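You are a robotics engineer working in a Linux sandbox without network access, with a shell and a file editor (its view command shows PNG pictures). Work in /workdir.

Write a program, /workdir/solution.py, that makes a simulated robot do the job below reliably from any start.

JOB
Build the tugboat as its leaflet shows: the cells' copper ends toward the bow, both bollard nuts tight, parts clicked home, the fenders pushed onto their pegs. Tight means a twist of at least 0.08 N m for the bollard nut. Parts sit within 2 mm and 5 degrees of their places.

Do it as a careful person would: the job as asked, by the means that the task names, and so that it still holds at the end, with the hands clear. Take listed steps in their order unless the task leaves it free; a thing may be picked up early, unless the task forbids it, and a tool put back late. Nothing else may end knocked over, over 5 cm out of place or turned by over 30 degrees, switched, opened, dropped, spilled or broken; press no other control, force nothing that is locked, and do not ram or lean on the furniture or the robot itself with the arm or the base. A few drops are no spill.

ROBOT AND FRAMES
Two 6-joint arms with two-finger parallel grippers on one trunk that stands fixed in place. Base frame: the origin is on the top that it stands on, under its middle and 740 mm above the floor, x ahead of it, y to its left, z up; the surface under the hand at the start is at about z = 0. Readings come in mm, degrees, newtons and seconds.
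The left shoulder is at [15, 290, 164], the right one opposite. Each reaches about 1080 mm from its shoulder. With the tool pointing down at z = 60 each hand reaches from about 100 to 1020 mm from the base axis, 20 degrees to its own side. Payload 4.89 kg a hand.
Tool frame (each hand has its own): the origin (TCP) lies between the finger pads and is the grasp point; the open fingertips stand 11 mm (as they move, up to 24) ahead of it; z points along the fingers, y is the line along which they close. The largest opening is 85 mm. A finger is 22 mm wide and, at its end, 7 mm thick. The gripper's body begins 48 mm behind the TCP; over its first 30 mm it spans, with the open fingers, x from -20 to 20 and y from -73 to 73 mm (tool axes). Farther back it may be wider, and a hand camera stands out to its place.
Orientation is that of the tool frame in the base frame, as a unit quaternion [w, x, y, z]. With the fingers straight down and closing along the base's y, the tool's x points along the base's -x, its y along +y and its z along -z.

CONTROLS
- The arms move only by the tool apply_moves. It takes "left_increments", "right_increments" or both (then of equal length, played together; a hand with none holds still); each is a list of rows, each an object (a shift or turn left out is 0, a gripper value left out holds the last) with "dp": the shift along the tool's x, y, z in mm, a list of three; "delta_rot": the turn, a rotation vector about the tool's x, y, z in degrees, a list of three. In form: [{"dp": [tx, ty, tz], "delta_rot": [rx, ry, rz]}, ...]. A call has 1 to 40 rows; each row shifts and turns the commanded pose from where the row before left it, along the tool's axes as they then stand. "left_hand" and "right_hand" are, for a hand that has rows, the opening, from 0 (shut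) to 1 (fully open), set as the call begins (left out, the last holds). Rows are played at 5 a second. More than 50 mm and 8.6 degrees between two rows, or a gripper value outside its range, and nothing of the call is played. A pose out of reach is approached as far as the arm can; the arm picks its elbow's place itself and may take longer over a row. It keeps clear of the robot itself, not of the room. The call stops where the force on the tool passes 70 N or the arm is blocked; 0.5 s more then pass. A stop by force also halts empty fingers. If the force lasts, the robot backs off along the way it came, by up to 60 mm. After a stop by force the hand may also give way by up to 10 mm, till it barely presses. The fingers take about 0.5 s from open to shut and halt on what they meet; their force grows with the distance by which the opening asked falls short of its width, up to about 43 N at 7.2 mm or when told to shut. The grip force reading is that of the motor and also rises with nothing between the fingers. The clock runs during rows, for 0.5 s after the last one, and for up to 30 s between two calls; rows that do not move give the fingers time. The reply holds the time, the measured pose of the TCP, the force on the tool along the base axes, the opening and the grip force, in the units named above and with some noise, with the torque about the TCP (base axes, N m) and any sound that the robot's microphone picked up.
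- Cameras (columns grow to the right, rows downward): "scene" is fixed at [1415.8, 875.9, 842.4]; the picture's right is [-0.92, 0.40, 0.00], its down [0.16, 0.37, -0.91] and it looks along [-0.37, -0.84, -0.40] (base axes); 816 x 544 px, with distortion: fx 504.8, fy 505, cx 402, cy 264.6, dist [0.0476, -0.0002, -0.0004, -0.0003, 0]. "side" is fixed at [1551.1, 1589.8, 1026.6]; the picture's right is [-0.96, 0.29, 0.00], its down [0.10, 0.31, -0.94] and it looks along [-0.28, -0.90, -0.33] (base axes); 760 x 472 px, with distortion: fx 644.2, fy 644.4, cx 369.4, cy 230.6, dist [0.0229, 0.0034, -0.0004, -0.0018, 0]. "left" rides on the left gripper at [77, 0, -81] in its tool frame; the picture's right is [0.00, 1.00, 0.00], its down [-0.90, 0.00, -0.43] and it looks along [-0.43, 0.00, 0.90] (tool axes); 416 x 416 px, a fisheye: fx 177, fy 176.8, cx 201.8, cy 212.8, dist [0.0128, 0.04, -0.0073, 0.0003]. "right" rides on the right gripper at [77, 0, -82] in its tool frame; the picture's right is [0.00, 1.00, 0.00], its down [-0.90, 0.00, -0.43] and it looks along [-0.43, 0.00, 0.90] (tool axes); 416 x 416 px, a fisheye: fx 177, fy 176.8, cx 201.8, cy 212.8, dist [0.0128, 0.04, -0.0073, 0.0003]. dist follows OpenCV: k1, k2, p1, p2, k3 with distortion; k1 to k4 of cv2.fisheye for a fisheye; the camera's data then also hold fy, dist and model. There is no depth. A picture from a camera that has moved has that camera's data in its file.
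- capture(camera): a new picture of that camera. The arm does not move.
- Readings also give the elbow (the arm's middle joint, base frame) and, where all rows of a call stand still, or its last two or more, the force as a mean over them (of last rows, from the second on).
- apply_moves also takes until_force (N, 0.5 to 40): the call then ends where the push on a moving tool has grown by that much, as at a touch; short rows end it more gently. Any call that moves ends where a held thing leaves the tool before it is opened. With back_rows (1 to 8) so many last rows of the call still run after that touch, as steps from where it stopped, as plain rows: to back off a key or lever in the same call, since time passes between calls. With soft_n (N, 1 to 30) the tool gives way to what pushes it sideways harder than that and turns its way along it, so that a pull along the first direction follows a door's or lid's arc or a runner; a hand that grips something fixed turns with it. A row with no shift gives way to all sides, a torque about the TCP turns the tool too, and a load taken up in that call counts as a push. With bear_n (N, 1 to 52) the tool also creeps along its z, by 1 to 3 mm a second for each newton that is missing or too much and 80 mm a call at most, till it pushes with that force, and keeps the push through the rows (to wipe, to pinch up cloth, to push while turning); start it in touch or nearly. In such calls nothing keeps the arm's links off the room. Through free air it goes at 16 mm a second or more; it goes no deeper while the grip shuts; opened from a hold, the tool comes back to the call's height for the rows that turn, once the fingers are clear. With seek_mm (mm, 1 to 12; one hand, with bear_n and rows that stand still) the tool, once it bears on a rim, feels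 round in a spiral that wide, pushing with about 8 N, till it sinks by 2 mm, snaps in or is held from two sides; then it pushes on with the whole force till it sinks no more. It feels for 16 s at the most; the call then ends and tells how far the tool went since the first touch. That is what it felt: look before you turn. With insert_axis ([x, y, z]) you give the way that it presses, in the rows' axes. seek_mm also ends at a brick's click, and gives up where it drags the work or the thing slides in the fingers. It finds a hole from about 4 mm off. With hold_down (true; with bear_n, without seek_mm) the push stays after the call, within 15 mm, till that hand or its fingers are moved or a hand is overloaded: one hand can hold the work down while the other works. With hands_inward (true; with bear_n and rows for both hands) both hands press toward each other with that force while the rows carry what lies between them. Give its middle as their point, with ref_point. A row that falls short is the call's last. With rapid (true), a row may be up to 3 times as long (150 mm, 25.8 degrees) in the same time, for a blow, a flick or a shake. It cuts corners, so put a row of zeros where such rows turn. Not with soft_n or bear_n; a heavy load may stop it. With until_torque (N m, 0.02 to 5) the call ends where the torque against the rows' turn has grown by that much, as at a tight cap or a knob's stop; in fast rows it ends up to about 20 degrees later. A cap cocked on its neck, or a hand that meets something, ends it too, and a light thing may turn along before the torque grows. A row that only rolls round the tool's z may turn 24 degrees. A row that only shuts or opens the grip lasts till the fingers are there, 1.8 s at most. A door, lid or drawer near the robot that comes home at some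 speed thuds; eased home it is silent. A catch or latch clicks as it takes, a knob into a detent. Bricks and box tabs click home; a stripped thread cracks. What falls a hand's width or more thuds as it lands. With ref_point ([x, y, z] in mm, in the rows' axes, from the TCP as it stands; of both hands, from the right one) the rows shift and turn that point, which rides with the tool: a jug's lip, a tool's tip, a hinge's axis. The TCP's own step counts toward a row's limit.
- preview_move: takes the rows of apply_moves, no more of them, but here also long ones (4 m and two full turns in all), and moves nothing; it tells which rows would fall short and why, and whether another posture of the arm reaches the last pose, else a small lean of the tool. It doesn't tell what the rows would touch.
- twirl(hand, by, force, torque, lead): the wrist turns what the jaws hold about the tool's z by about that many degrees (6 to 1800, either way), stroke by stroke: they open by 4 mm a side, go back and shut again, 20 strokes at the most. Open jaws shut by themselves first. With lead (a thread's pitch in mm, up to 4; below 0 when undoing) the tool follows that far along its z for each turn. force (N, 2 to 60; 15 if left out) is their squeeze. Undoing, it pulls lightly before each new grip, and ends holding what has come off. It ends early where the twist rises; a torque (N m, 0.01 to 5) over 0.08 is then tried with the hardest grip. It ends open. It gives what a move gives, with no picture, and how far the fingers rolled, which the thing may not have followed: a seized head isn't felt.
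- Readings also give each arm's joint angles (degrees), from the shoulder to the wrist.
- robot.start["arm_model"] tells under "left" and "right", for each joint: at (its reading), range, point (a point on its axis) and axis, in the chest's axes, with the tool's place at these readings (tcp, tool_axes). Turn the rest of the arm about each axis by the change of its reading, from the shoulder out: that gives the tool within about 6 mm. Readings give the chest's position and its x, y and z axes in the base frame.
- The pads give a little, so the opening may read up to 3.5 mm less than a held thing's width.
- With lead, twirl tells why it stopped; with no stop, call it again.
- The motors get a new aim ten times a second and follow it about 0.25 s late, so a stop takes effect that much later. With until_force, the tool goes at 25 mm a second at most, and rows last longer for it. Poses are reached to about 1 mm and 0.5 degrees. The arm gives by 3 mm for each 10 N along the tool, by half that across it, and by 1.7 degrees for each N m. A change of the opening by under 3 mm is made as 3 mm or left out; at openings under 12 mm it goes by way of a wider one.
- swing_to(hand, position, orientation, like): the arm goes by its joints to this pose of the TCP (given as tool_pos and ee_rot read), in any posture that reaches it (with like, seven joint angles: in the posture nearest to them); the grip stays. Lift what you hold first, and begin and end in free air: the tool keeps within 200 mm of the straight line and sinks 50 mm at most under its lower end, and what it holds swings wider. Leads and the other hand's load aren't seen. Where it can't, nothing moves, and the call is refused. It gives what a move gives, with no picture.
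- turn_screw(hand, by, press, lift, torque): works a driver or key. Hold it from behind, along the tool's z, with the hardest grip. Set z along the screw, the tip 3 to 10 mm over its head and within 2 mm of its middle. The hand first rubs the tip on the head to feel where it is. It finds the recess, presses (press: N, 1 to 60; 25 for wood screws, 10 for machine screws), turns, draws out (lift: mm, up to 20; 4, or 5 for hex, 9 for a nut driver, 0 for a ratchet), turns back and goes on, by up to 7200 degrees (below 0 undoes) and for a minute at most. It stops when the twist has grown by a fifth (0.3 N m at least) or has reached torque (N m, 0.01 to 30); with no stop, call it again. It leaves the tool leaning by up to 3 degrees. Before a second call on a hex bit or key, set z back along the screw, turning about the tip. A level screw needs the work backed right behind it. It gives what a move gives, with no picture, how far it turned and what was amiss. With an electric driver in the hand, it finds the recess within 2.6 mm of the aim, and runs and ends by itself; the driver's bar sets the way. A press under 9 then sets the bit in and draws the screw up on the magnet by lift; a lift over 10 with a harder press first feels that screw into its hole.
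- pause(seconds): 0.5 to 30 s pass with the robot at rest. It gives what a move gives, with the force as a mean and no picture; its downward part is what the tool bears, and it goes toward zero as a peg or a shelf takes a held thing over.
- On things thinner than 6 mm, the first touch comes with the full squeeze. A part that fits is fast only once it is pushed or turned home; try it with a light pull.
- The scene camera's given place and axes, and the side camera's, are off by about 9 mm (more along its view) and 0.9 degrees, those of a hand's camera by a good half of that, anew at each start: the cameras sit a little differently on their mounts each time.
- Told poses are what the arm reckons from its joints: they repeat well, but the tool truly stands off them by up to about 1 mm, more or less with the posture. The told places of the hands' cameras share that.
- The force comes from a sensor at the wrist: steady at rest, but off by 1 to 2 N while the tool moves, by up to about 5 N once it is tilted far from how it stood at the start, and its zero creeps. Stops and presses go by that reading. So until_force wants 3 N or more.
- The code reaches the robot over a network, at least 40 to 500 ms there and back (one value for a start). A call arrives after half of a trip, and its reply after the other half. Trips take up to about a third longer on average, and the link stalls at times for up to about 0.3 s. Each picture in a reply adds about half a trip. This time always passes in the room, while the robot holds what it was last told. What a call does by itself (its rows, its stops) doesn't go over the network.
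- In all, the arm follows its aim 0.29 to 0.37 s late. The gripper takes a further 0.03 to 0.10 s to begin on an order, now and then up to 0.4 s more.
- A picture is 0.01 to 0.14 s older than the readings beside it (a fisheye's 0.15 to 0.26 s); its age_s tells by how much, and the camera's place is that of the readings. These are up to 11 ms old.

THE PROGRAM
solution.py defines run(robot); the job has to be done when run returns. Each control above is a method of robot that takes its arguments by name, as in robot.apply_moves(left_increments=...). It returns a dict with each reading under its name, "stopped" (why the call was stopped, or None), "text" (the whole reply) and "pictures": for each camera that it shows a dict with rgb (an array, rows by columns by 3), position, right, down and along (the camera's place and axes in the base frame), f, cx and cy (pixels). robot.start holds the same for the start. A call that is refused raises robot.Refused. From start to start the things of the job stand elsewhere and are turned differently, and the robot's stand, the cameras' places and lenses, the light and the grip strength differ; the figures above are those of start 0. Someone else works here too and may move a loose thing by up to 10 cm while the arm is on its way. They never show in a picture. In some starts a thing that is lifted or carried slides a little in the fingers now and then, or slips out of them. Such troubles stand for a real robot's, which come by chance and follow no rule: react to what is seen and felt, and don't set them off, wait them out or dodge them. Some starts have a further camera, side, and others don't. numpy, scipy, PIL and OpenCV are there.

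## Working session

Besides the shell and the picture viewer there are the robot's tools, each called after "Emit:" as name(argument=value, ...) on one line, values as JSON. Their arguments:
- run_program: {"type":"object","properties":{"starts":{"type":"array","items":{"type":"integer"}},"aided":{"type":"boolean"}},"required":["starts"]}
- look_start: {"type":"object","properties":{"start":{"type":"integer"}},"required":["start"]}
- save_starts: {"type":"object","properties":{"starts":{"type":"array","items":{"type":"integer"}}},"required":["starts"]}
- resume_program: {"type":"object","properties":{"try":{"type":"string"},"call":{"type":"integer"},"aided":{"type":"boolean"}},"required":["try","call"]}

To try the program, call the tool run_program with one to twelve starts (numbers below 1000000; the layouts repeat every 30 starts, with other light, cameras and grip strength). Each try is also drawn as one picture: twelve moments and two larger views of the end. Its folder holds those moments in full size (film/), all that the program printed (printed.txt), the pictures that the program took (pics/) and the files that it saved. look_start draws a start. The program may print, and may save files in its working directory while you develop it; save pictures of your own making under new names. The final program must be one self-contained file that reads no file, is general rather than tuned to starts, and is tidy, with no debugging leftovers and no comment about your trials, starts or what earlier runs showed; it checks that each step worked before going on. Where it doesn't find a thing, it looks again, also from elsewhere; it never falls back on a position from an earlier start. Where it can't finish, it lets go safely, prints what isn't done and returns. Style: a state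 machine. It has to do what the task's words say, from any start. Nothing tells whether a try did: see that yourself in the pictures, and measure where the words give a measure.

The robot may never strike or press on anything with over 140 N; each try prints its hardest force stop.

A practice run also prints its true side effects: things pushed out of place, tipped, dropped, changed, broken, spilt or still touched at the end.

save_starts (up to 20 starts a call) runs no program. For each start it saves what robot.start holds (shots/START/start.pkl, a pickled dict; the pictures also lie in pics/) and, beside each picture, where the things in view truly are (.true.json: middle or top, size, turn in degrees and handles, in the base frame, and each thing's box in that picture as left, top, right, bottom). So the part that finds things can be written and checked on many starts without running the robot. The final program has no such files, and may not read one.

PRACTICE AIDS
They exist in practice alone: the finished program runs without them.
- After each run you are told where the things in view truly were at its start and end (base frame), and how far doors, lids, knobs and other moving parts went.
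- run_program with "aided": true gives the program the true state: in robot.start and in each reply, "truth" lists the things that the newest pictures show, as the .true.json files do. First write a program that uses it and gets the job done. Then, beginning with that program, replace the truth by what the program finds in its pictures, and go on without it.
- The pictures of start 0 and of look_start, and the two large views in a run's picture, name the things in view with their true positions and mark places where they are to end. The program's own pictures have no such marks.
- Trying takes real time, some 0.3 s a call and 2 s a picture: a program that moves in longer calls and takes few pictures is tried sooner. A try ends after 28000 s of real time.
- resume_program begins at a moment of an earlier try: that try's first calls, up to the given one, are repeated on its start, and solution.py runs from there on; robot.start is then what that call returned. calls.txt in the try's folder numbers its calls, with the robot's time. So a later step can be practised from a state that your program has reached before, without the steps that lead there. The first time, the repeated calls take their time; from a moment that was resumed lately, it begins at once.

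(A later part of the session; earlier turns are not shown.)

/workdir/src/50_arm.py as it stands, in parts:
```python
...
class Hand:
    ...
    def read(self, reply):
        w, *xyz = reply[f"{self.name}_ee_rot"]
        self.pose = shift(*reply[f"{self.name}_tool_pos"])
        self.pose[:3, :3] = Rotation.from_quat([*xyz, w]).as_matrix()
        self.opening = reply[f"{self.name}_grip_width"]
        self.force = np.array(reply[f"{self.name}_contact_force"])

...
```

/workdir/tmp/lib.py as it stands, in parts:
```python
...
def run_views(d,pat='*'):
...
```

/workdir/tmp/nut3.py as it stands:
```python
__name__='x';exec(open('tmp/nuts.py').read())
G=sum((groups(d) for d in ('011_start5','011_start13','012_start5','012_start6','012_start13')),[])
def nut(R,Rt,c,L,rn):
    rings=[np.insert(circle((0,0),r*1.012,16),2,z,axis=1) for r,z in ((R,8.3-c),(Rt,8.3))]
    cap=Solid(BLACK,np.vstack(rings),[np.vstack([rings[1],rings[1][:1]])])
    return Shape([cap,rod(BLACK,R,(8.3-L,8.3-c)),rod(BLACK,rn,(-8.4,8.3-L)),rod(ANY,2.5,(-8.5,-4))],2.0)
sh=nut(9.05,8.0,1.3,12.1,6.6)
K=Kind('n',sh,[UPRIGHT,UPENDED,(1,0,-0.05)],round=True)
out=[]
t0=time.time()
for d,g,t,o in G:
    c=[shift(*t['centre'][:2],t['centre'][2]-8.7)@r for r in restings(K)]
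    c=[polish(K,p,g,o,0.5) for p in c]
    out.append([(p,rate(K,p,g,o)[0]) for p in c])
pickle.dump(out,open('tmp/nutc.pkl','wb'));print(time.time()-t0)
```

```bash
cd /workdir && cat src/80_states.py
```

```text
# ---------------------------------------------------------------------------------------------
# The state machine
# ---------------------------------------------------------------------------------------------

MOST_SETBACKS = 12
HARDEST_PUSH = 48.0
NUT_PITCH, NUT_TORQUE = 1.5, 0.14


class Builder(Planner):
    """Each state is a method that does one step, checks it and returns the next state."""

    def __init__(self, robot):
        super().__init__(robot)
        self.done = 0
        self.setbacks = self.surveys = self.presses = 0
        self.hand = self.part = self.fitted = self.doubted = self.attempt = None
        self.last_seen = None
        self.wide, self.leaflet_home = [], None
        self.resume = self.wake

    @property
    def seat(self):
        return SEATS[self.done]

    @property
    def way(self):
        return self.boat.pose[:3, :3] @ self.seat.way

    @property
    def wanted(self):
        return Counter(seat.kind for seat in SEATS[self.done:])

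    def handy(self, point):
        """The hand that gets over a point more easily."""
        return min(self.hands, key=lambda hand: self.strain(hand, stance(point + 55 * EZ, 0))
                   + 0.3 * (hand is not self.hand))

    def close_ups(self, point, back, past, slants=((-80, 22), (0, -10), (80, 22))):
        """Pictures of a place from several sides, taken by the hand that gets there best."""
        hand = self.hand = self.handy(point)
        slants = sorted(slants, reverse=bool(heading(-hand.pose[:2, 0]) > 0))
        views = self.look(hand, [(point, yaw, tilt, (5, 0, back)) for yaw, tilt in slants], past)
        if len(views) < 2:
            views += self.look(hand, [(point, yaw, 0, (60, 0, back + 30)) for yaw in (-45, 45)])
        if len(views) < 2:
            raise Trouble("there is no room to look")
        return views

    def track_boat(self, views, shape, others):
        """Bring the boat's pose up to date."""
        for reach in (1, 6, 35):
            pose = climb(shape, self.boat.pose, views, reach * np.array([1, 1, 0, 0, 0, 0.6]), others, 3 + reach // 6)
            pose = fit(shape, pose, views, (1, 1, 0.02, 0.01, 0.01, 1), others)
            total, most = scores(shape, pose, views, others=others)
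            if total[0] > 0.4 * most:
                self.boat.pose = pose
                return
        raise Strayed("the boat is not where it was")

    def seated_tool(self, back=0.0):
        """Where the tool is when the part in it stands so far short of its seat."""
        return shift(*-back * self.way) @ self.boat.pose @ self.fitted @ self.hand.grasp.tool

    def shortfall(self):
        return float((self.seated_tool() - self.hand.pose)[:3, 3] @ self.way)

    def let_go(self, hand):
        """Open the fingers a little and draw them up and away."""
        load, hand.load = hand.load, None
        self.still(hand, 2, hand.grasp.width + OPEN_TO_LEAVE)
        part = Thing(load.kind, hand.pose @ load.pose)
        self.lift(hand, 30)
        return part

    def slide_leaflet(self, to):
        """Push the leaflet along its length with shut fingers till it stands at some y, and see that it does."""
        leaflet = self.fixtures[LEAFLET]
        for tolerance in (10, 15, 15):
            start, by = leaflet.pose, to - leaflet.pose[1, 3]
            if abs(by) < tolerance:
                return
            hand = self.right if by > 0 else self.left
            tool = shift(-72, hand.side * 210, 130) @ turn(EY, 55) @ stance(
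                (0, 0, 0), -90 * hand.side, -10, (-11, 0, tip_lead(0) - 15))
            beside = shift(y=18 * hand.side) @ tool
            self.park(self.other(hand), by)
            self.travel(hand, start @ beside @ shift(z=-70), 0)
            self.feel(hand, start @ beside)
            self.feel(hand, start @ shift(y=by) @ tool, 25)
            leaflet.pose = start @ shift(y=(inverse(start) @ hand.pose - tool)[1, 3])
            for pose in (beside, beside @ shift(z=-70)):
                self.go(hand, hand.line(hand.pose, leaflet.pose @ pose, 15))
            views = self.look(hand, [((x, leaflet.pose[1, 3] + hand.side * y, 300), 0, -30)
                                     for x, y in ((460, 150), (500, 0))])
            for rough in (1, 1, 0.4):
                leaflet.pose = climb(LEAFLET.shape, leaflet.pose, views, rough * np.array([12, 8, 0, 0, 0, 4]))
        if abs(to - leaflet.pose[1, 3]) > 25:
            raise Trouble("the leaflet does not slide")

    # Getting to know the bench

    def wake(self):
        for hand in self.hands:
            self.go(hand, hand.line(hand.pose, raised(hand.pose, max(340 - hand.pose[2, 3], 1)), 45))
        for hand in sorted(self.hands, key=lambda hand: -hand.side * hand.pose[1, 3]):
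            self.travel(hand, stance((500, hand.side * 240, 340), 0), WIDEST)
        return self.find_hull

    def find_hull(self):
        """Find the hull and the things round it roughly, from high up."""
        for x in (0, 60, -50):
            self.wide = []
            for hand in self.hands:
                for place, tilt in (((540 + x, hand.side * 180, 260), 0), ((440 + x, hand.side * 240, 300), -30)):
                    self.travel(hand, stance(place, 0, tilt))
                    self.wide.append(self.snap(hand))
            pose = find_boat(HULL.shape, Patch(self.wide, (500, 0), (250, 400), []), [])
            if pose is not None:
                self.boat = Thing(HULL, pose)
                self.note_fixtures()
                return self.calibrate
        raise Trouble("the hull is nowhere to be seen")

    def note_fixtures(self):
        for hand in self.hands:
            balance([view for view in self.wide if view.camera is hand.camera], shift(*self.boat.pose[:3, 3] + 62 * EX))
        found = find_fixtures(self.boat.pose, self.wide)[1:]
        self.fixtures = {kind: Thing(kind, pose) for kind, (_, pose) in zip((WORKMAT, BENCHTOP, LEAFLET), found)}

    def calibrate(self):
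        """Learn how each camera sits on its hand, from views all round the hull."""
        for hand in self.hands:
            point = self.boat.pose[:3, 3] + 30 * EZ
            views = self.look(hand, [(point, -hand.side * yaw, tilt, seen_at) for yaw, tilt, seen_at in (
                (-80, 0, (30, 0, 85)), (0, 20, (10, 30, 95)), (0, -20, (50, -40, 105)), (90, 0, (0, 0, 80)),
                (80, 10, (80, 40, 95)), (130, -20, (20, -30, 90)), (170, 15, (60, 0, 110)))])
            if len(views) < 4:
                raise Trouble("there is no room to look at the hull")
            self.boat.pose = calibrate(HULL.shape, self.boat.pose, views)
            if rate(HULL, self.boat.pose, views, [])[1] < 0.5:
                raise Trouble("the views of the hull do not agree")
            self.wide += views[-1:]
        self.note_fixtures()
        self.wide, self.resume = [], self.choose
        return self.survey

    def survey(self):
        """Look the whole bench over for the parts still wanted, each time from other places."""
        mat, views = self.fixtures[WORKMAT].pose, []
        yaw, height, out = ((0, 130, 0), (70, 120, 40), (-70, 150, 80))[self.surveys % 3]
        self.surveys += 1
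        for hand in sorted(self.hands, key=lambda hand: abs(hand.pose[1, 3])):
            views += self.look(hand, [((mat[0, 3] + dx * way, mat[1, 3] + hand.side * dy, 0), yaw, 0, (77, 0, height))
                                      for dy, way in ((100, 1), (240, -1), (370 + out, 1)) for dx in (-125, 0, 125)])
        others = self.others(*self.loose)
        patch = Patch(views, mat[:2, 3] + (10, 0), (200 + out, 480 + out), others)
        self.loose = take_stock(self.wanted, patch, mat, others)
        return self.choose

    def slide_needed(self):
        """How far the leaflet has to go for the arms to get to the next part, or to where it may lie."""
        places = [(thing.middle, 3 if thing.kind is self.seat.kind else 0) for thing in self.loose]
        if not any(weight for _, weight in places):
            places.append((carry(self.fixtures[WORKMAT].pose, (150, 350 * (-1) ** self.surveys, 0)), 3))

        def want(place, by):
            hand = self.left if place[1] > 0 else self.right
            room = max(self.arm_gap(hand, stance(place + 20 * EZ, 0, tilt), slid=by) for tilt in (0, -25))
            return np.clip(18 - room, 0, 60)

        if all(want(place, 0) < 8 for place, weight in places if weight):
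            return 0
        slides = [by for by in range(-200, 201, 20) if not by or abs(self.fixtures[LEAFLET].pose[1, 3] + by) < 150]
        return min(slides, key=lambda by: sum((weight + 0.2) * want(place, by) for place, weight in places)
                   + 0.05 * abs(by) + 10 * bool(by))

    def make_room(self):
        """Slide the leaflet out of an arm's way. It is put back at the end."""
        y = self.fixtures[LEAFLET].pose[1, 3]
        self.leaflet_home = y if self.leaflet_home is None else self.leaflet_home
        self.setbacks += 1
        self.slide_leaflet(y + self.slide_needed())
        return self.choose

    def seek_boat(self):
        """Seek the boat round the place where it was, from high up."""
        hand, (x, y), views = self.hand, self.boat.pose[:2, 3], []
        for dx, dy in ((40, -70), (120, 0), (40, 70)):
            self.travel(hand, stance((x + dx, y + dy, 300), 0))
            views.append(self.snap(hand))
        others = self.others(self.boat)
        pose = find_boat(self.boat.kind.shape, Patch(views, (x, y), (150, 150), others), others)
        if pose is None:
            raise Strayed("the boat is nowhere to be seen")
        self.boat.pose = pose
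        return self.route if hand.load else self.resume

    # Taking a part

    def choose(self):
        if self.done == len(SEATS):
            return None
        parts = [thing for thing in self.loose if thing.kind is self.seat.kind]
        if self.slide_needed():
            return self.make_room
        if not parts:
            self.setbacks += 2
            return self.survey
        self.part = min(parts, key=lambda part: self.strain(self.handy(part.middle), stance(part.middle, 0)))
        return self.examine

    def examine(self):
        """Look at the part closely, to see what it is and how it lies."""
        part, others = self.part, self.others(self.part)
        views = self.close_ups(part.middle, 28 + 0.9 * part.kind.shape.radius, others)
        rivals = [kind for group in ALIKE if part.kind in group for kind in group if self.wanted[kind]]
        share, self.part = recognise(rivals, part.middle * (1, 1, 0), views, others, 6)
        self.loose.remove(part)
        if share < SURE:
            self.last_seen = part.middle
            return self.hunt
        self.part.pose = level_out(self.part, views, others)
        self.loose = [thing for thing in self.loose if not thing.overlaps(self.part)] + [self.part]
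        return self.pick if self.part.kind is self.seat.kind else self.choose

    def hunt(self):
        """Seek a part round the place where it was last seen."""
        self.setbacks, self.resume = self.setbacks + 1, self.choose
        hand, others = self.handy(self.last_seen), self.others()
        views = self.look(hand, [((self.last_seen[0] + dx, self.last_seen[1] + dy, 0), 0, 0, (77, 0, 135))
                                 for dx, dy in ((-65, -65), (65, -65), (65, 65), (-65, 65))])
        found = search({self.seat.kind: 1}, Patch(views, self.last_seen[:2], (150, 150), others, 200), others)
        self.loose += found
        if not found:
            return self.choose
        self.part = found[0]
        return self.examine

    def pick(self):
        part, others = self.part, self.others(self.part)
        self.hand, grasp, part.pose = hand, _, _ = self.choose_grasp(part, self.seat)
        shape, tool = part.kind.shape, part.pose @ grasp.tool
        self.attempt = hand, tool
        way = way_in(tool)
        above = carry(part.pose, shape.corners)[:, 2].max() + 10 - carry(tool, gripper(grasp.opening).corners)[:, 2].min()
        self.park(self.other(hand))
        self.travel(hand, shift(*way * above / way[2]) @ tool, grasp.opening)

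        view = self.snap(hand)
        pose = fit(shape, part.pose, [view], (1, 1, 0.02, 0.01, 0.01, 1.5), others)
        checked = self.doubted is not None and np.linalg.norm(self.doubted - part.middle) < 2
        if rate(part.kind, pose, [view], others)[1] > SURE:
            part.pose, tool = pose, pose @ grasp.tool
        elif not checked and view.sees(part.middle[None], others)[0]:
            self.doubted = part.middle
            return self.examine

        self.settle(hand, shift(*way * (above - 5) / way[2]) @ tool, 0.6)
        if self.feel(hand, tool, 6) and np.linalg.norm((hand.pose - tool)[:3, 3]) > 3:
            raise Trouble(f"the fingers met something over the {part.kind.name}")
        self.settle(hand, tool, 0.6)
        self.still(hand, 2, 0)
        if not -4 < hand.opening - grasp.width < 2:
            self.still(hand, 2, grasp.opening)
            raise Trouble(f"the fingers did not close well on the {part.kind.name}")
        held = inverse(grasp.tool)
        middle = carry(held, shape.middle)
        miss = inverse(hand.pose) @ tool
        step = np.r_[carry(miss, middle) - middle, spin(miss)] * (1, 0, 1, 0, 1, 0)
        self.hold(hand, Thing(part.kind, nudge(held, step, middle)), grasp)
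        self.loose.remove(part)
        self.lift(hand, 25)
        return self.route

    def hold(self, hand, load, grasp):
        hand.load, hand.grasp = load, Grasp(inverse(load.pose), grasp.width, grasp.opening)

    def route(self):
        """Take the part to its seat if the hand can set it there as it holds it."""
        cost, pose = self.seating(self.hand, self.hand.grasp, self.seat, self.others(), DETOUR + 2 * TURN_OVER)
        if pose is None or self.place_to_lay(cost)[1] is not None:
            return self.lay_down
        self.fitted = inverse(self.boat.pose) @ pose
        return self.align

    def place_to_lay(self, limit):
        hand, others = self.hand, self.others()
        return self.laying(hand, hand.grasp, self.seat, self.free_spots(hand, hand.pose[:3, 3], others), others, limit)

    def lay_down(self):
        """Set the part on the mat, turned toward the way that it has to stand."""
        hand, (_, pose) = self.hand, self.place_to_lay(np.inf)
        if pose is None:
            raise Trouble(f"no room to lay the {hand.load.kind.name} down")
        self.setbacks += 1
        tool = pose @ hand.grasp.tool
        self.attempt = hand, tool
        self.travel(hand, raised(tool, 20))
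        self.feel(hand, raised(tool, -1.5), 3.5)
        self.part = self.let_go(hand)
        self.loose.append(self.part)
        return self.examine

    # Seating it

    def slip(self, view):
        """Bring the part's place in the fingers up to date. Returns how far it has slid."""
        hand, others = self.hand, self.others()
        shape, before, axes = hand.load.kind.shape, view.tool @ hand.load.pose, view.tool[:3, :3]
        pose = climb(shape, before, [view], (0.3, 0, 3, 0, 4, 0), others, axes=axes)
        (old, most), (new, _) = (scores(shape, place, [view], others=others) for place in (before, pose))
        self.report = (new[0] - old[0]) / most, old[0] / most, (carry(pose, shape.middle) - carry(before, shape.middle)) @ axes, spin(inverse(before) @ pose)
        if new[0] - old[0] < 0.2 * most:
            pose = before
        view.carried.append((shape, pose))
        self.hold(hand, Thing(hand.load.kind, inverse(view.tool) @ pose), hand.grasp)
        return np.linalg.norm(carry(pose, shape.corners) - carry(before, shape.corners), axis=1).max()

    def align(self):
        """Bring the part over its seat, and see how it lies in the fingers and how the boat stands."""
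        hand, seat, views = self.hand, self.seat, []
        aside = 110 * self.boat.pose[:3, 1] * np.sign(self.boat.pose[0, 1]) * (seat.kind is DECK)
        for offset in (aside + 45 * EZ, 0 * EZ):
            self.travel(hand, shift(*offset) @ self.seated_tool(seat.entry + 8))
            views.append(self.snap(hand))
            if self.slip(views[-1]) > 3:
                return self.lay_down
            self.track_boat(views, self.boat.kind.shape, self.others(self.boat))
        return self.insert

    def insert(self):
        hand, seat = self.hand, self.seat
        if seat.kind is FENDER:
            helper, (_, pose) = self.other(hand), self.backing(hand, self.seated_tool(), seat)
            if pose is None:
                raise Trouble("the other hand can't back the boat")
            self.travel(helper, shift(*8 * self.way) @ pose, 0)
            self.settle(helper, pose, 0.6)
        self.settle(hand, self.seated_tool(seat.entry + 3))
        self.sounds.clear()
        self.feel(hand, self.seated_tool(-3))
        self.bear(hand, self.way, 5 if seat.kind is NUT else 30)
        if self.shortfall() > seat.entry - 2:
            self.bear(hand, self.way, 8 if seat.kind is NUT else 30, seek_mm=4)
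        if seat.kind is NUT:
            return self.start_nut
        if seat.kind is FENDER:
            self.bear(hand, self.way, HARDEST_PUSH)
        self.presses = 0
        self.resume = self.check
        self.let_go(hand)
        if seat.kind is FENDER:
            self.go(helper, helper.line(helper.pose, shift(*10 * self.way) @ helper.pose, 5))
        return self.check

    def twirl(self, hand, degrees, torque):
        return self.note(self.robot.twirl(hand=hand.name, by=degrees, force=15, torque=torque, lead=NUT_PITCH))

    def start_nut(self):
        if self.shortfall() > self.seat.entry - 2:
            raise Trouble("the nut does not go onto its stud")
        self.hand.load, self.resume = None, self.check
        self.twirl(self.hand, 450, 0.05)
        return self.tighten

    def tighten(self):
        """One hand holds the deck down at the far end while the other screws the nut tight."""
        nut = (self.boat.pose @ self.seat.pose)[:3, 3]
        side = np.sign(nut[1] - self.boat.pose[1, 3])
        hand = next(hand for hand in self.hands if hand.side == side)
        helper = self.other(hand)
        if hand is not self.hand:
            grip = stance(self.hand.pose[:3, 3], 0)
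            self.park(helper)
            self.travel(hand, raised(grip, 25), 32)
            self.settle(hand, grip)
        self.hand = hand
        place = carry(self.boat.pose, (-79 if self.seat.pose[0, 3] > 0 else 68, 0, DECK_TOP))
        rest = stance(place, 90 * side, 12, (11, 0, tip_lead(0)))
        self.travel(helper, raised(rest, 10), 0)
        self.feel(helper, raised(rest, -4))
        self.bear(helper, -EZ, 10, hold_down=True)
        for _ in range(4):
            stopped = self.twirl(hand, 1080, NUT_TORQUE)
            if stopped:
                break
        self.lift(hand, 30)
        self.lift(helper, 30)
        if "torque" not in (stopped or ""):
            raise Trouble("the nut did not get tight")
        return self.check

    def check(self):
        """See whether the part is home."""
        seat = self.seat
        shape, place = seat.kind.shape, self.boat.pose @ seat.pose
        views = self.close_ups(carry(place, shape.middle), 50 + 0.4 * shape.radius, self.others(), ((-70, 5), (70, 5)))
        if seat.kind is DECK:
            self.track_boat(views, boat_with(SEATS[:self.done + 1]).shape, self.others(self.boat))
        else:
            self.track_boat(views, self.boat.kind.shape, self.others(self.boat) + [(shape, place)])
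        place, others = self.boat.pose @ self.fitted, self.others()
        pose = climb(shape, place, views, (1.5, 1.5, 3, 4, 4, 4), others)
        pose = fit(shape, pose, views, (1, 1, 1, 2, 2, 2), others)
        total, most = scores(shape, pose, views, others=others)
        off = carry(pose, shape.middle) - carry(place, shape.middle)
        proud, tilt = -off @ self.way, mismatch(seat.kind, pose, place)
        self.report = off @ self.boat.pose[:3, :3], tilt, total[0] / most
        in_line = total[0] > 0.15 * most and np.linalg.norm(off + proud * self.way) < 2.5 and tilt < 12
        firm = self.sounds or self.presses or seat.kind in (NUT, FENDER)
        if in_line and firm and proud < 1.6:
            return self.tick_off
        if in_line and self.presses < 2 and seat.kind not in (NUT, FENDER):
            return self.press
        self.setbacks += 1
        self.part, self.resume = Thing(seat.kind, pose), self.choose
        self.loose.append(self.part)
        return self.examine

    def press(self):
        """Push the part home with the fingertips: shut, or astride the top of the mast."""
        hand, seat = self.hand, self.seat
        self.presses += 1
        place, opening = self.boat.pose @ seat.pose, 8 * (seat.kind is MAST)
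        middle, top = carry(place, seat.kind.shape.middle), carry(place, seat.kind.shape.corners)[:, 2].max()
        tool = stance(middle, 90 * -hand.side, 0, (0, 0, tip_lead(opening)))
        self.travel(hand, raised(tool, top - middle[2] + seat.entry + 3), opening)
        if not self.feel(hand, tool):
            raise Trouble(f"the fingers did not meet the {seat.name}")
        self.bear(hand, -EZ, HARDEST_PUSH, 10)
        self.lift(hand, 30)
        return self.check

    def tick_off(self):
        self.done += 1
        self.boat.kind = boat_with(SEATS[:self.done])
        self.setbacks, self.shunned, self.resume = 0, [], self.choose
        return self.choose

    # When things go wrong, and the end

    def recover(self):
        """Draw the hands up out of whatever they met, and take the step up again."""
        self.shunned += [self.attempt] if self.attempt else []
        self.attempt = None
        for hand in self.hands:
            if hand.pose[2, 3] < 200:
                self.lift(hand, 40)
        return self.lay_down if self.hand and self.hand.load else self.resume

    def after(self, trouble):
        """The state that follows a step that went wrong."""
        self.setbacks += 1
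        if isinstance(trouble, Slipped):
            self.last_seen = carry(self.hand.pose, self.hand.load.middle)
            self.hand.load, self.resume = None, self.hunt
        return self.seek_boat if isinstance(trouble, Strayed) else self.recover

    def set_down(self):
        """Lower what is still held onto a free place of the mat, or else where the hand is."""
        hand = self.hand
        if hand and hand.load:
            try:
                self.lay_down()
            except Trouble:
                self.feel(hand, raised(hand.pose, -hand.pose[2, 3]))
                hand.load = None
                self.still(hand, 2, hand.opening + OPEN_TO_LEAVE)
                self.lift(hand, 60)

    def put_leaflet_back(self):
        if self.leaflet_home is not None:
            self.slide_leaflet(self.leaflet_home)

    def withdraw(self):
        for hand in self.hands:
            self.park(hand)


def run(robot):
    builder = Builder(robot)
    state = builder.wake
    while state and builder.setbacks <= MOST_SETBACKS:
        try:
            state = state()
        except (Trouble, robot.Refused) as trouble:
            state = builder.after(trouble)
    for state in (builder.set_down, builder.put_leaflet_back, builder.withdraw):
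        try:
            state()
        except (Trouble, robot.Refused) as trouble:
            print(f"Not done ({state.__name__}): {trouble}.")
    if builder.done < len(SEATS):
        print("Not fitted:", ", ".join(seat.name for seat in SEATS[builder.done:]))
```

```bash
cd /workdir && cat dev/hook.py dev/e6.py tmp/lib.py tmp/show.py tmp/nuts.py
```

```text
import pickle, time, inspect, os, sys
np.set_printoptions(suppress=True, precision=1, linewidth=200)
_n = [0]; _calls = [0]; _B = [None]; _state = ['']; _truth = {}
KN = {k.name: k for k in [k for g in ALIKE for k in g] + [WORKMAT, BENCHTOP, LEAFLET]}
_tr = open('trace.txt', 'w', buffering=1)
_tally = Counter()
def log(*a): print(*a, file=_tr)
def _dump(self):
    return dict(boat=self.boat and self.boat.pose, fix={k.name: t.pose for k, t in self.fixtures.items()}, loose=[(t.kind.name, t.pose) for t in self.loose], done=self.done, fitted=self.fitted,
                cams={h.name: (h.camera.mount, h.camera.cast) for h in self.hands}, surveys=self.surveys, home=self.leaflet_home)
def _s(self, hand):
    r = self.robot.capture(camera=hand.name); p = r["pictures"][hand.name]; _calls[0] += 1
    q = dict(p); q['tool'] = (hand.pose[:3, 3], hand.pose[:3, :3]); q['width'] = hand.opening; q['truth'] = r.get('truth')
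    if q['truth']: _truth['now'] = q['truth']
    q['state'] = dict(_dump(self), mount=hand.camera.mount, cast=hand.camera.cast, load=hand.load and (hand.load.kind.name, hand.load.pose))
    pickle.dump(q, open(f'v{_n[0]:03d}_{hand.name[0]}_{_state[0]}.pkl', 'wb')); _n[0] += 1
    v = View(p, hand.camera, hand.pose, hand.opening); v.truth = q['truth']; return v
Body.snap = _s
_note = Body.note
def _nt(self, r):
    _calls[0] += 1
    x = [k + ' ' + str(v) for k, v in r.items() if 'leant' in k]
    if x: log('   LEANT', x, r['clock'], r['left_tool_pos'], r['right_tool_pos']); _tally['LEANT'] += 1
    self.clock = r['clock']
    try: return _note(self, r)
    finally:
        fs = [f for f in inspect.stack(0)[1:5] if f.function in ('feel', 'bear', 'twirl')]
        extra = {k: v for k, v in r.items() if not k.startswith(('left', 'right', 'chest', 'text', 'clock', 'stopped', 'pictures', 'truth', 'hardest', 'stops so'))}
        if fs or r['stopped'] or extra:
            f = fs[-1] if fs else None; h = f.frame.f_locals['hand'] if f else self.hand or self.left
            what = (f.function + str(f.frame.f_locals.get('force', '')) + ('seek' if 'seek_mm' in f.frame.f_locals.get('options', {}) else '')) if f else 'go'
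            e = ''
            if _state[0] in ('insert', 'start_nut', 'tighten') and h is self.hand and h.grasp: e = f'err {(h.pose - self.seated_tool())[:3, 3] @ self.boat.pose[:3, :3]}'
            else: e = f'at {h.pose[:3, 3]}'
            log(f"    {what} {h.name[0]} {e} F{h.force} w{h.opening}", (r['stopped'] or '')[:150].replace('the force on the tool changed by as much as was asked; the commanded pose now lies on the row', 'TOUCH|').split('|')[0].replace('stopped in row', 'row'), extra or '')
Body.note = _nt
def _true(kind, at):
    c = [t for t in _truth.get('now', []) if t['name'].endswith(kind.name)]
    return min(c, key=lambda t: np.linalg.norm(t['centre'] - at)) if c else None
def _wrap(name, f):
    def g(self):
        _state[0] = name; t0 = time.process_time(); v0 = _n[0]; done = self.done
        if name == 'choose': pickle.dump(dict(_dump(self), model=self.model), open(f'c{_calls[0]:04d}_{self.done}.st', 'wb'))
        try: nxt = f(self)
        except Exception as e:
            log(f'  {name} TROUBLE {e!r} t{getattr(self, "clock", 0):.0f} v{v0}'); _tally[f'{done}{name}'] += 1; raise
        info = ''
        if name == 'tick_off': return nxt
        if name == 'choose':
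            if self.done < len(SEATS): log(f'== {self.done} {self.seat.name} call {_calls[0]} t{getattr(self, "clock", 0):.0f}')
            return nxt
        if name in ('examine', 'hunt') and self.part:
            t = _true(self.part.kind, self.part.middle)
            info = f'{self.part.kind.name} {self.part.middle} up {self.part.pose[2, :3].round(2).tolist()}' + (f" dtrue {t['centre'] - self.part.middle} tilt {t['tilt']}" if t else '')
        if name in ('pick', 'align') and self.hand.load:
            h = self.hand; m = h.load.middle; t = _true(h.load.kind, carry(h.pose, m))
            info = f'{h.name[0]} tilt {slant(h.pose):.0f} yaw {heading(-h.pose[:2, 0]):.0f} load {m} ry {spin(h.load.pose).round(0)}'
            if name == 'align': info = info.split(' ry')[0] + ' slip %.2f/%.2f %s %s' % self.report + f' boat {self.boat.pose[:2, 3]} {heading(self.boat.pose[:2, 0]):.1f}' + (f" dtrue {(t['centre'] - carry(h.pose, m)) @ h.pose[:3, :3]}" if t else '')
        if name in ('make_room', 'put_leaflet_back', 'calibrate'): L = self.fixtures[LEAFLET].pose; info = f'leaflet {L[:2, 3]} {spin(L)[2]:.1f}'
        if name == 'check':
            s = SEATS[done]; t = _true(s.kind, (self.boat.pose @ s.pose)[:3, 3]); o, a, r = self.report
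            info = f'off {o} ang {a:.1f} share {r:.2f}' + (f" true {carry(inverse(self.boat.pose), t['centre']) - carry(s.pose, s.kind.shape.middle)}" if t else '')
        if name != 'route': log(f'  {name}>{nxt and nxt.__name__} v{v0} cpu{time.process_time() - t0:.0f} {info}')
        return nxt
    g.__name__ = name
    return g
for _k, _f in list(vars(Builder).items()):
    if inspect.isfunction(_f) and list(inspect.signature(_f).parameters) == ['self'] and _k not in ('shortfall', 'note_fixtures', 'slide_needed'): setattr(Builder, _k, _wrap(_k, _f))
_init = Builder.__init__
def _i(self, robot):
    st = None
    if os.path.exists('/workdir/dev/resume.txt') and robot.start['clock'] > 5:
        f = open('/workdir/dev/resume.txt').read().strip(); st = pickle.load(open(f, 'rb')); robot.start['arm_model'] = st['model']
        _calls[0] = int(os.path.basename(f)[1:5])
    _init(self, robot); self.model = robot.start['arm_model']
    if st:
        self.done, self.surveys = st['done'], st['surveys']; self.boat = Thing(boat_with(SEATS[:self.done]), st['boat'])
        self.fixtures = {KN[k]: Thing(KN[k], x) for k, x in st['fix'].items()}; self.loose = [Thing(KN[k], x) for k, x in st['loose']]
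        for h in self.hands: h.camera.mount, h.camera.cast = st['cams'][h.name]
        self.leaflet_home = st.get('home')
        self.wake = self.resume = self.choose
Builder.__init__ = _i
_run = run
def run(robot):
    _run(robot); print('troubles', dict(_tally))

def _tour(self):
    if self.slide_needed(): return self.make_room
    _state[0] = 'tour'
    for part in sorted(self.loose, key=lambda p: p.middle[1]):
        if part.kind in (DECK,) or (part.kind is FENDER and part.middle[2] > 25 and _tally['f']): continue
        _tally['f'] += part.kind is FENDER
        v0 = _n[0]
        try: self.close_ups(part.middle, 28 + 0.9 * part.kind.shape.radius, self.others(part))
        except Trouble as e: log('TROUBLE', e)
        log('TOUR', part.kind.name, v0, _n[0], part.middle)
Builder.choose = _tour
import sys,pickle,glob,os,time
SRC=sorted(glob.glob('/workdir/src/*.py'))
exec(compile(''.join(open(f).read() for f in SRC),'solution','exec'))
from PIL import Image
np.set_printoptions(suppress=True,precision=2,linewidth=160)
def sheet(ims,cols,path):
    ims=list(ims)
    while len(ims)%cols: ims.append(np.zeros_like(ims[0]))
    Image.fromarray(np.vstack([np.hstack(ims[i:i+cols]) for i in range(0,len(ims),cols)])).save(path)
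def load(pat,cam):
    V=[]
    for f in sorted(glob.glob(pat)):
        p=pickle.load(open(f,'rb'));T=shift(*p['tool'][0]);T[:3,:3]=p['tool'][1]
        v=View(p,cam,T,p['width']);v.name=f;v.truth=p.get('truth');V.append(v)
    return V
def crop(v,Tg,span,n,items=(),g=1.0,text=None):
    Tg=np.array(Tg,float);a=unit(Tg-v.eye);r=v.pose[:3,0]-a*(a@v.pose[:3,0])
    r=unit(r);d=np.cross(a,r);s=span/n
    jj,ii=np.meshgrid(np.arange(n)-n/2,np.arange(n)-n/2)
    uv=v.pixels(Tg+jj[...,None]*r*s+ii[...,None]*d*s).astype(np.float32)
    im=cv2.remap(v.rgb,uv,None,cv2.INTER_CUBIC);im=(255*(im/255)**g).astype(np.uint8).copy()
    for sh,T in items:
        o=Outline(sh,T,v);W=o.points-v.eye
        W=W*((np.linalg.norm(Tg-v.eye))/(W@a))[:,None]+v.eye-Tg
        for (x,y),c in zip(np.column_stack([W@r,W@d])/s+n/2,o.contrast):
            if abs(x)<3000 and abs(y)<3000: cv2.circle(im,(int(x*8),int(y*8)),7,(255,0,255) if c else (0,255,255),-1,cv2.LINE_AA,3)
    if text: cv2.putText(im,text,(2,12),0,0.42,(255,255,0),1,cv2.LINE_AA)
    return im
def overlay(v,items,k=2):
    im=cv2.resize(v.rgb,None,fx=k,fy=k,interpolation=cv2.INTER_CUBIC)
    for sh,T in items:
        o=Outline(sh,T,v)
        for (x,y),c in zip((o.uv+.5)*k-.5,o.contrast): cv2.circle(im,(int(x*8),int(y*8)),5,(255,0,255) if c else (0,255,255),-1,cv2.LINE_AA,3)
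    return im
def named(truth,n): return [t for t in truth if n in t['name']]
def run_views(d,pat='*'):
    fs=sorted(glob.glob(f'runs/{d}/v*.pkl'));cam={}
    for h in 'lr':
        g=[f for f in fs if os.path.basename(f)[5]==h]
        st=pickle.load(open(g[-1],'rb'))['state'];cam[h]=Camera(st['mount'],st['cast'])
    V=[]
    for f in sorted(glob.glob(f'runs/{d}/v{pat}.pkl')):
        v=load(f,cam[os.path.basename(f)[5]])[0];v.state=pickle.load(open(f,'rb'))['state'];v.name=os.path.basename(f)[:-4];V.append(v)
    return V
# usage: show.py run span kindname idx...   crops about the nearest truth of that kind (or the believed part), with and without overlay
exec(open('tmp/lib.py').read())
KN={k.name:k for k in [k for g in ALIKE for k in g]+[WORKMAT,BENCHTOP,LEAFLET]}
d,span,kn=sys.argv[1],float(sys.argv[2]),sys.argv[3];ims=[]
for i in sys.argv[4:]:
    v=run_views(d,f'{int(i):03d}*')[0];st=v.state;items=[]
    aim=carry(v.tool,(20,0,50))
    c=[Thing(KN[k],p) for k,p in st['loose'] if kn in k]
    if st['load']: c=[Thing(KN[st['load'][0]],v.tool@st['load'][1])]
    if 'check' in v.name: s=SEATS[st['done']];c=[Thing(s.kind,st['boat']@s.pose)]
    t=min(c,key=lambda t:np.linalg.norm(t.middle-aim))
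    tr=[x for x in v.truth or [] if kn in x['name']]
    x=min(tr,key=lambda x:np.linalg.norm(x['centre']-t.middle)) if tr else {}
    print(v.name,{k:x[k] for k in x if k in('centre','yaw','tilt','size')})
    n=int(os.environ.get('N',170));g=float(os.environ.get('G',0.7))
    ims.append(np.vstack([crop(v,t.middle,span,n,[t.placed] if j else [],g,text=None if j else v.name) for j in range(int(os.environ.get('R',1)))]))
sheet(ims,min(len(ims),int(os.environ.get('C',8))),'tmp/a.png')
exec(open('tmp/lib.py').read())
KN={k.name:k for k in [k for g in ALIKE for k in g]+[WORKMAT,BENCHTOP,LEAFLET]}
# collect labelled examine groups of nuts
def groups(d):
    V=[v for v in run_views(d,'*examine') if v.state['done'] in (6,7) and v.truth]
    out=[];g=[]
    for v in V:
        i=int(v.name[1:4])
        if g and (i!=int(g[-1].name[1:4])+1 or len(g)==3): out.append(g);g=[]
        g.append(v)
    out.append(g);res=[]
    for g in out:
        if len(g)<2: continue
        tr=named(g[0].truth,'nut')
        if not tr: continue
        aim=carry(g[0].tool,(5,0,40));t=min(tr,key=lambda t:np.linalg.norm(t['centre']-aim))
        if np.linalg.norm(t['centre']-aim)>60: continue
        st=g[0].state
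        oth=[(boat_with(SEATS[:st['done']]).shape,st['boat'])]+[(KN[k].shape,x) for k,x in st['fix'].items()]+[(KN[k].shape,x) for k,x in st['loose'] if np.linalg.norm(x[:3,3]-t['centre'])>35 or k!='nut']
        res.append((d,g,t,oth))
    return res
if __name__=='__main__':
    G=sum((groups(d) for d in ('011_start5','011_start13','012_start5','012_start6','012_start13')),[])
    for d,g,t,o in G: print(d,g[0].name,len(g),t['centre'],t['yaw'],t['tilt'])
    ims=[crop(v,t['centre'],32,140,g=0.55,text=f"{d[9:]} {v.name[1:4]} {t['tilt']}") for d,g,t,o in G if d in('012_start6','012_start13') for v in g][:72]
    sheet(ims,9,'tmp/a.png')
```

```bash
cd /workdir && sed -i 's/shift(-72, hand.side \* 210, 130) @ turn(EY, 55) @ stance(/shift(-72, hand.side * 210, 130) @ turn(EY, 35) @ stance(/; s/(0, 0, 0), -90 \* hand.side, -10, (-11, 0, tip_lead(0) - 15))/(0, 0, 0), -90 * hand.side, -30, (-11, 0, tip_lead(0) - 15))/; s/shift(z=-70)/shift(z=-60)/g' src/80_states.py && grep -n "shift(z=-60)\|turn(EY, 35)\|-30, (-11" src/80_states.py; cat tmp/nut4.py; grep -h TOUR runs/013_start0/trace.txt; ls runs/ | tail -30; df -h /workdir | tail -1
```

```text
85:            tool = shift(-72, hand.side * 210, 130) @ turn(EY, 35) @ stance(
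86:                (0, 0, 0), -90 * hand.side, -30, (-11, 0, tip_lead(0) - 15))
89:            self.travel(hand, start @ beside @ shift(z=-60), 0)
93:            for pose in (beside, beside @ shift(z=-60)):
src=open('tmp/nut3.py').read().split('out=[]')[0];exec(src)
C=pickle.load(open('tmp/nutc.pkl','rb'))
def allrays(v):
    if not hasattr(v,'_r'):
        vv,u=np.mgrid[:416,:416];flat=(np.column_stack([u.ravel(),vv.ravel()])-v.centre)/v.focal
        th=np.linspace(0,1.5,100);theta=np.interp(np.linalg.norm(flat,axis=1),v._bent(th),th)[:,None]
        v._r=np.hstack([unit(flat)*np.sin(theta),np.cos(theta)])@v.pose[:3,:3].T
    return v._r
def facets(shape,pose,v,cells,others):
    rays=allrays(v)[cells]@pose[:3,:3];eye=carry(inverse(pose),v.eye)
    depth,paint=shape.cast(eye,rays);bd,bp=(a[cells] for a in v.backdrop(others))
    hit=depth<bd+4;lab=bp.astype(int)
    h=(eye+rays[hit]*depth[hit,None])@shape.planes[:,:3].T+shape.planes[:,3]
    top=np.maximum.reduceat(h,shape.starts,axis=1);own=np.repeat(np.arange(len(shape.starts)),np.diff(np.r_[shape.starts,len(shape.planes)]))
    lab[hit]=20+np.where(own==top.argmin(1)[:,None],h,-9e9).argmax(1)
    return lab
def uneven(shape,pose,views,spot,others,mode):
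    tot=0
    for v in views:
        to=spot-v.eye;cells=np.flatnonzero(allrays(v)@unit(to)>np.cos(1.3*shape.radius/np.linalg.norm(to)))
        lab=facets(shape,pose,v,cells,others);y=np.log(v.smooth.reshape(-1,3)[cells]+15)
        if mode[1]: y=y+mode[1]*(y-y.mean(1,keepdims=True))
        n=np.bincount(lab)+1e-9;m=np.stack([np.bincount(lab,y[:,k])/n for k in range(3)],1)
        r=np.linalg.norm(y-m[lab],axis=1)
        tot+=len(r)*np.log((r**mode[0]).mean())/mode[0]
    return tot/100
def good(p,t):
    z=p[:3,2]
    if t['tilt']<20: return z[2]>0.9
    if t['tilt']>160: return z[2]<-0.9
    return abs(z[2])<0.4 and abs(wrap(heading(z)-t['yaw']-90,180))<30
modes=[(1,0),(2,0),(1,4),(2,4)];res={m:[] for m in modes+['old']};pick=[]
for (d,g,t,o),c in zip(G,C):
    ok=np.array([good(p,t) for p,_ in c]);s=np.array([x for _,x in c]);res['old'].append(s[ok].max(initial=-99)-s[~ok].max())
    for m in modes:
        s=-np.array([uneven(sh,p,g,np.array(t['centre']),o,m) for p,_ in c]);res[m].append(s[ok].max(initial=-999)-s[~ok].max())
    for v in g: del v._r
for m,r in res.items(): r=np.array(r);print(m,(r<0).sum(),len(r),np.sort(r)[:14].round(1),np.median(r).round(1),np.flatnonzero(r<0))
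TOUR motor 37 40 [ 650.7 -426.2   16.9]
TOUR slug 40 43 [ 587.7 -413.6   19.6]
TOUR cell 43 46 [ 532.  -410.8   16. ]
TOUR fender 46 49 [ 459.8 -366.3   25.8]
TOUR slug 49 52 [ 619.9 -281.7   19.3]
TOUR cell 52 55 [ 508.6 -263.6   16.3]
TOUR nut 55 58 [602.   40.9  17.6]
TOUR wheelhouse 58 61 [509.1  62.1  25.9]
TOUR winch 61 64 [634.1  88.8  18.8]
TOUR stack ring 64 67 [586.3 105.7  14.5]
TOUR cabin 67 70 [420.5 134.1  28.6]
TOUR roof 70 73 [520.3 171.7  18.1]
TOUR nut 73 76 [635.9 184.1  17. ]
TOUR mast 76 79 [701.2 229.    7.3]
TOUR smokestack 79 82 [433.  265.4  13.4]
005_start9
006_start18
006_start5
007_start13
008_start0
008_start15
009_start105
009_start15
009_start45
009_start75
010_start1
010_start11
010_start15
010_start27
010_start6
011_start0
011_start13
011_start5
012_start0
012_start13
012_start5
012_start6
013_start0
013_start11
013_start15
013_start17
013_start21
013_start24
013_start26
013_start7
/dev/vda        252G  3.7G   78G   5% /
```

```bash
cd /workdir && export OMP_NUM_THREADS=1 OPENBLAS_NUM_THREADS=1 && cat > tmp/t0.py <<'E'
exec(open('tmp/lib.py').read())
V=run_views('013_start0','*tour')
for t in V[0].truth: print(t)
E
python tmp/t0.py; for s in 0 7 11 15 17 21 24 26; do echo $s $(grep -c TOUR runs/013_start$s/trace.txt); done
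```

```text
{'name': 'ballast slug', 'centre': [587.0, -413.0, 20.0], 'size': [20.0, 20.0, 22.0], 'yaw': -73.0, 'tilt': 0, 'foot_top_z': [9.0, 31.0]}
{'name': 'ballast slug', 'centre': [619.0, -281.0, 20.0], 'size': [20.0, 20.0, 22.0], 'yaw': 131.0, 'tilt': 0, 'foot_top_z': [9.0, 31.0]}
{'name': 'tugboat deck', 'centre': [610.0, -110.0, 26.0], 'size': [240.0, 96.0, 14.0], 'yaw': 90.0, 'tilt': 0, 'foot_top_z': [19.0, 33.0]}
{'name': 'tire fender', 'centre': [459.0, -366.0, 27.0], 'size': [28.0, 28.0, 11.0], 'yaw': 90.0, 'tilt': 90, 'foot_top_z': [12.0, 42.0]}
{'name': 'tire fender', 'centre': [459.0, -306.0, 27.0], 'size': [28.0, 28.0, 11.0], 'yaw': 90.0, 'tilt': 90, 'foot_top_z': [12.0, 42.0]}
{'name': 'tire fender', 'centre': [411.0, -366.0, 27.0], 'size': [28.0, 28.0, 11.0], 'yaw': 90.0, 'tilt': 90, 'foot_top_z': [12.0, 42.0]}
{'name': 'tire fender', 'centre': [411.0, -306.0, 27.0], 'size': [28.0, 28.0, 11.0], 'yaw': 90.0, 'tilt': 90, 'foot_top_z': [12.0, 42.0]}
{'name': 'boat motor', 'centre': [650.0, -426.0, 17.0], 'size': [36.0, 20.0, 16.0], 'yaw': 90.0, 'tilt': 0, 'foot_top_z': [9.0, 25.0]}
{'name': 'green cell', 'centre': [508.0, -263.0, 16.0], 'size': [50.0, 14.0, 14.0], 'yaw': 1.0, 'tilt': 0, 'foot_top_z': [9.0, 23.0]}
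{'name': 'green cell', 'centre': [531.0, -410.0, 16.0], 'size': [50.0, 14.0, 14.0], 'yaw': 170.0, 'tilt': 0, 'foot_top_z': [9.0, 23.0]}
{'name': 'bollard nut', 'centre': [601.0, 41.0, 18.0], 'size': [19.0, 19.0, 17.0], 'yaw': 68.0, 'tilt': 0, 'foot_top_z': [9.0, 26.0]}
{'name': 'bollard nut', 'centre': [635.0, 184.0, 18.0], 'size': [19.0, 19.0, 17.0], 'yaw': -92.0, 'tilt': 0, 'foot_top_z': [9.0, 26.0]}
{'name': 'tugboat cabin', 'centre': [419.0, 134.0, 29.0], 'size': [84.0, 56.0, 40.0], 'yaw': -162.0, 'tilt': 0, 'foot_top_z': [9.0, 49.0]}
{'name': 'tow winch', 'centre': [633.0, 89.0, 19.0], 'size': [20.0, 30.0, 25.0], 'yaw': -78.0, 'tilt': 94, 'foot_top_z': [8.0, 30.0]}
{'name': 'wheelhouse', 'centre': [508.0, 62.0, 26.0], 'size': [38.0, 42.0, 34.0], 'yaw': 90.0, 'tilt': 0, 'foot_top_z': [9.0, 43.0]}
{'name': 'smokestack', 'centre': [432.0, 266.0, 13.0], 'size': [26.0, 26.0, 44.0], 'yaw': -83.0, 'tilt': 90, 'foot_top_z': [-5.0, 31.0]}
0 15
7 0
11 15
15 16
17 15
21 15
24 0
26 15
```

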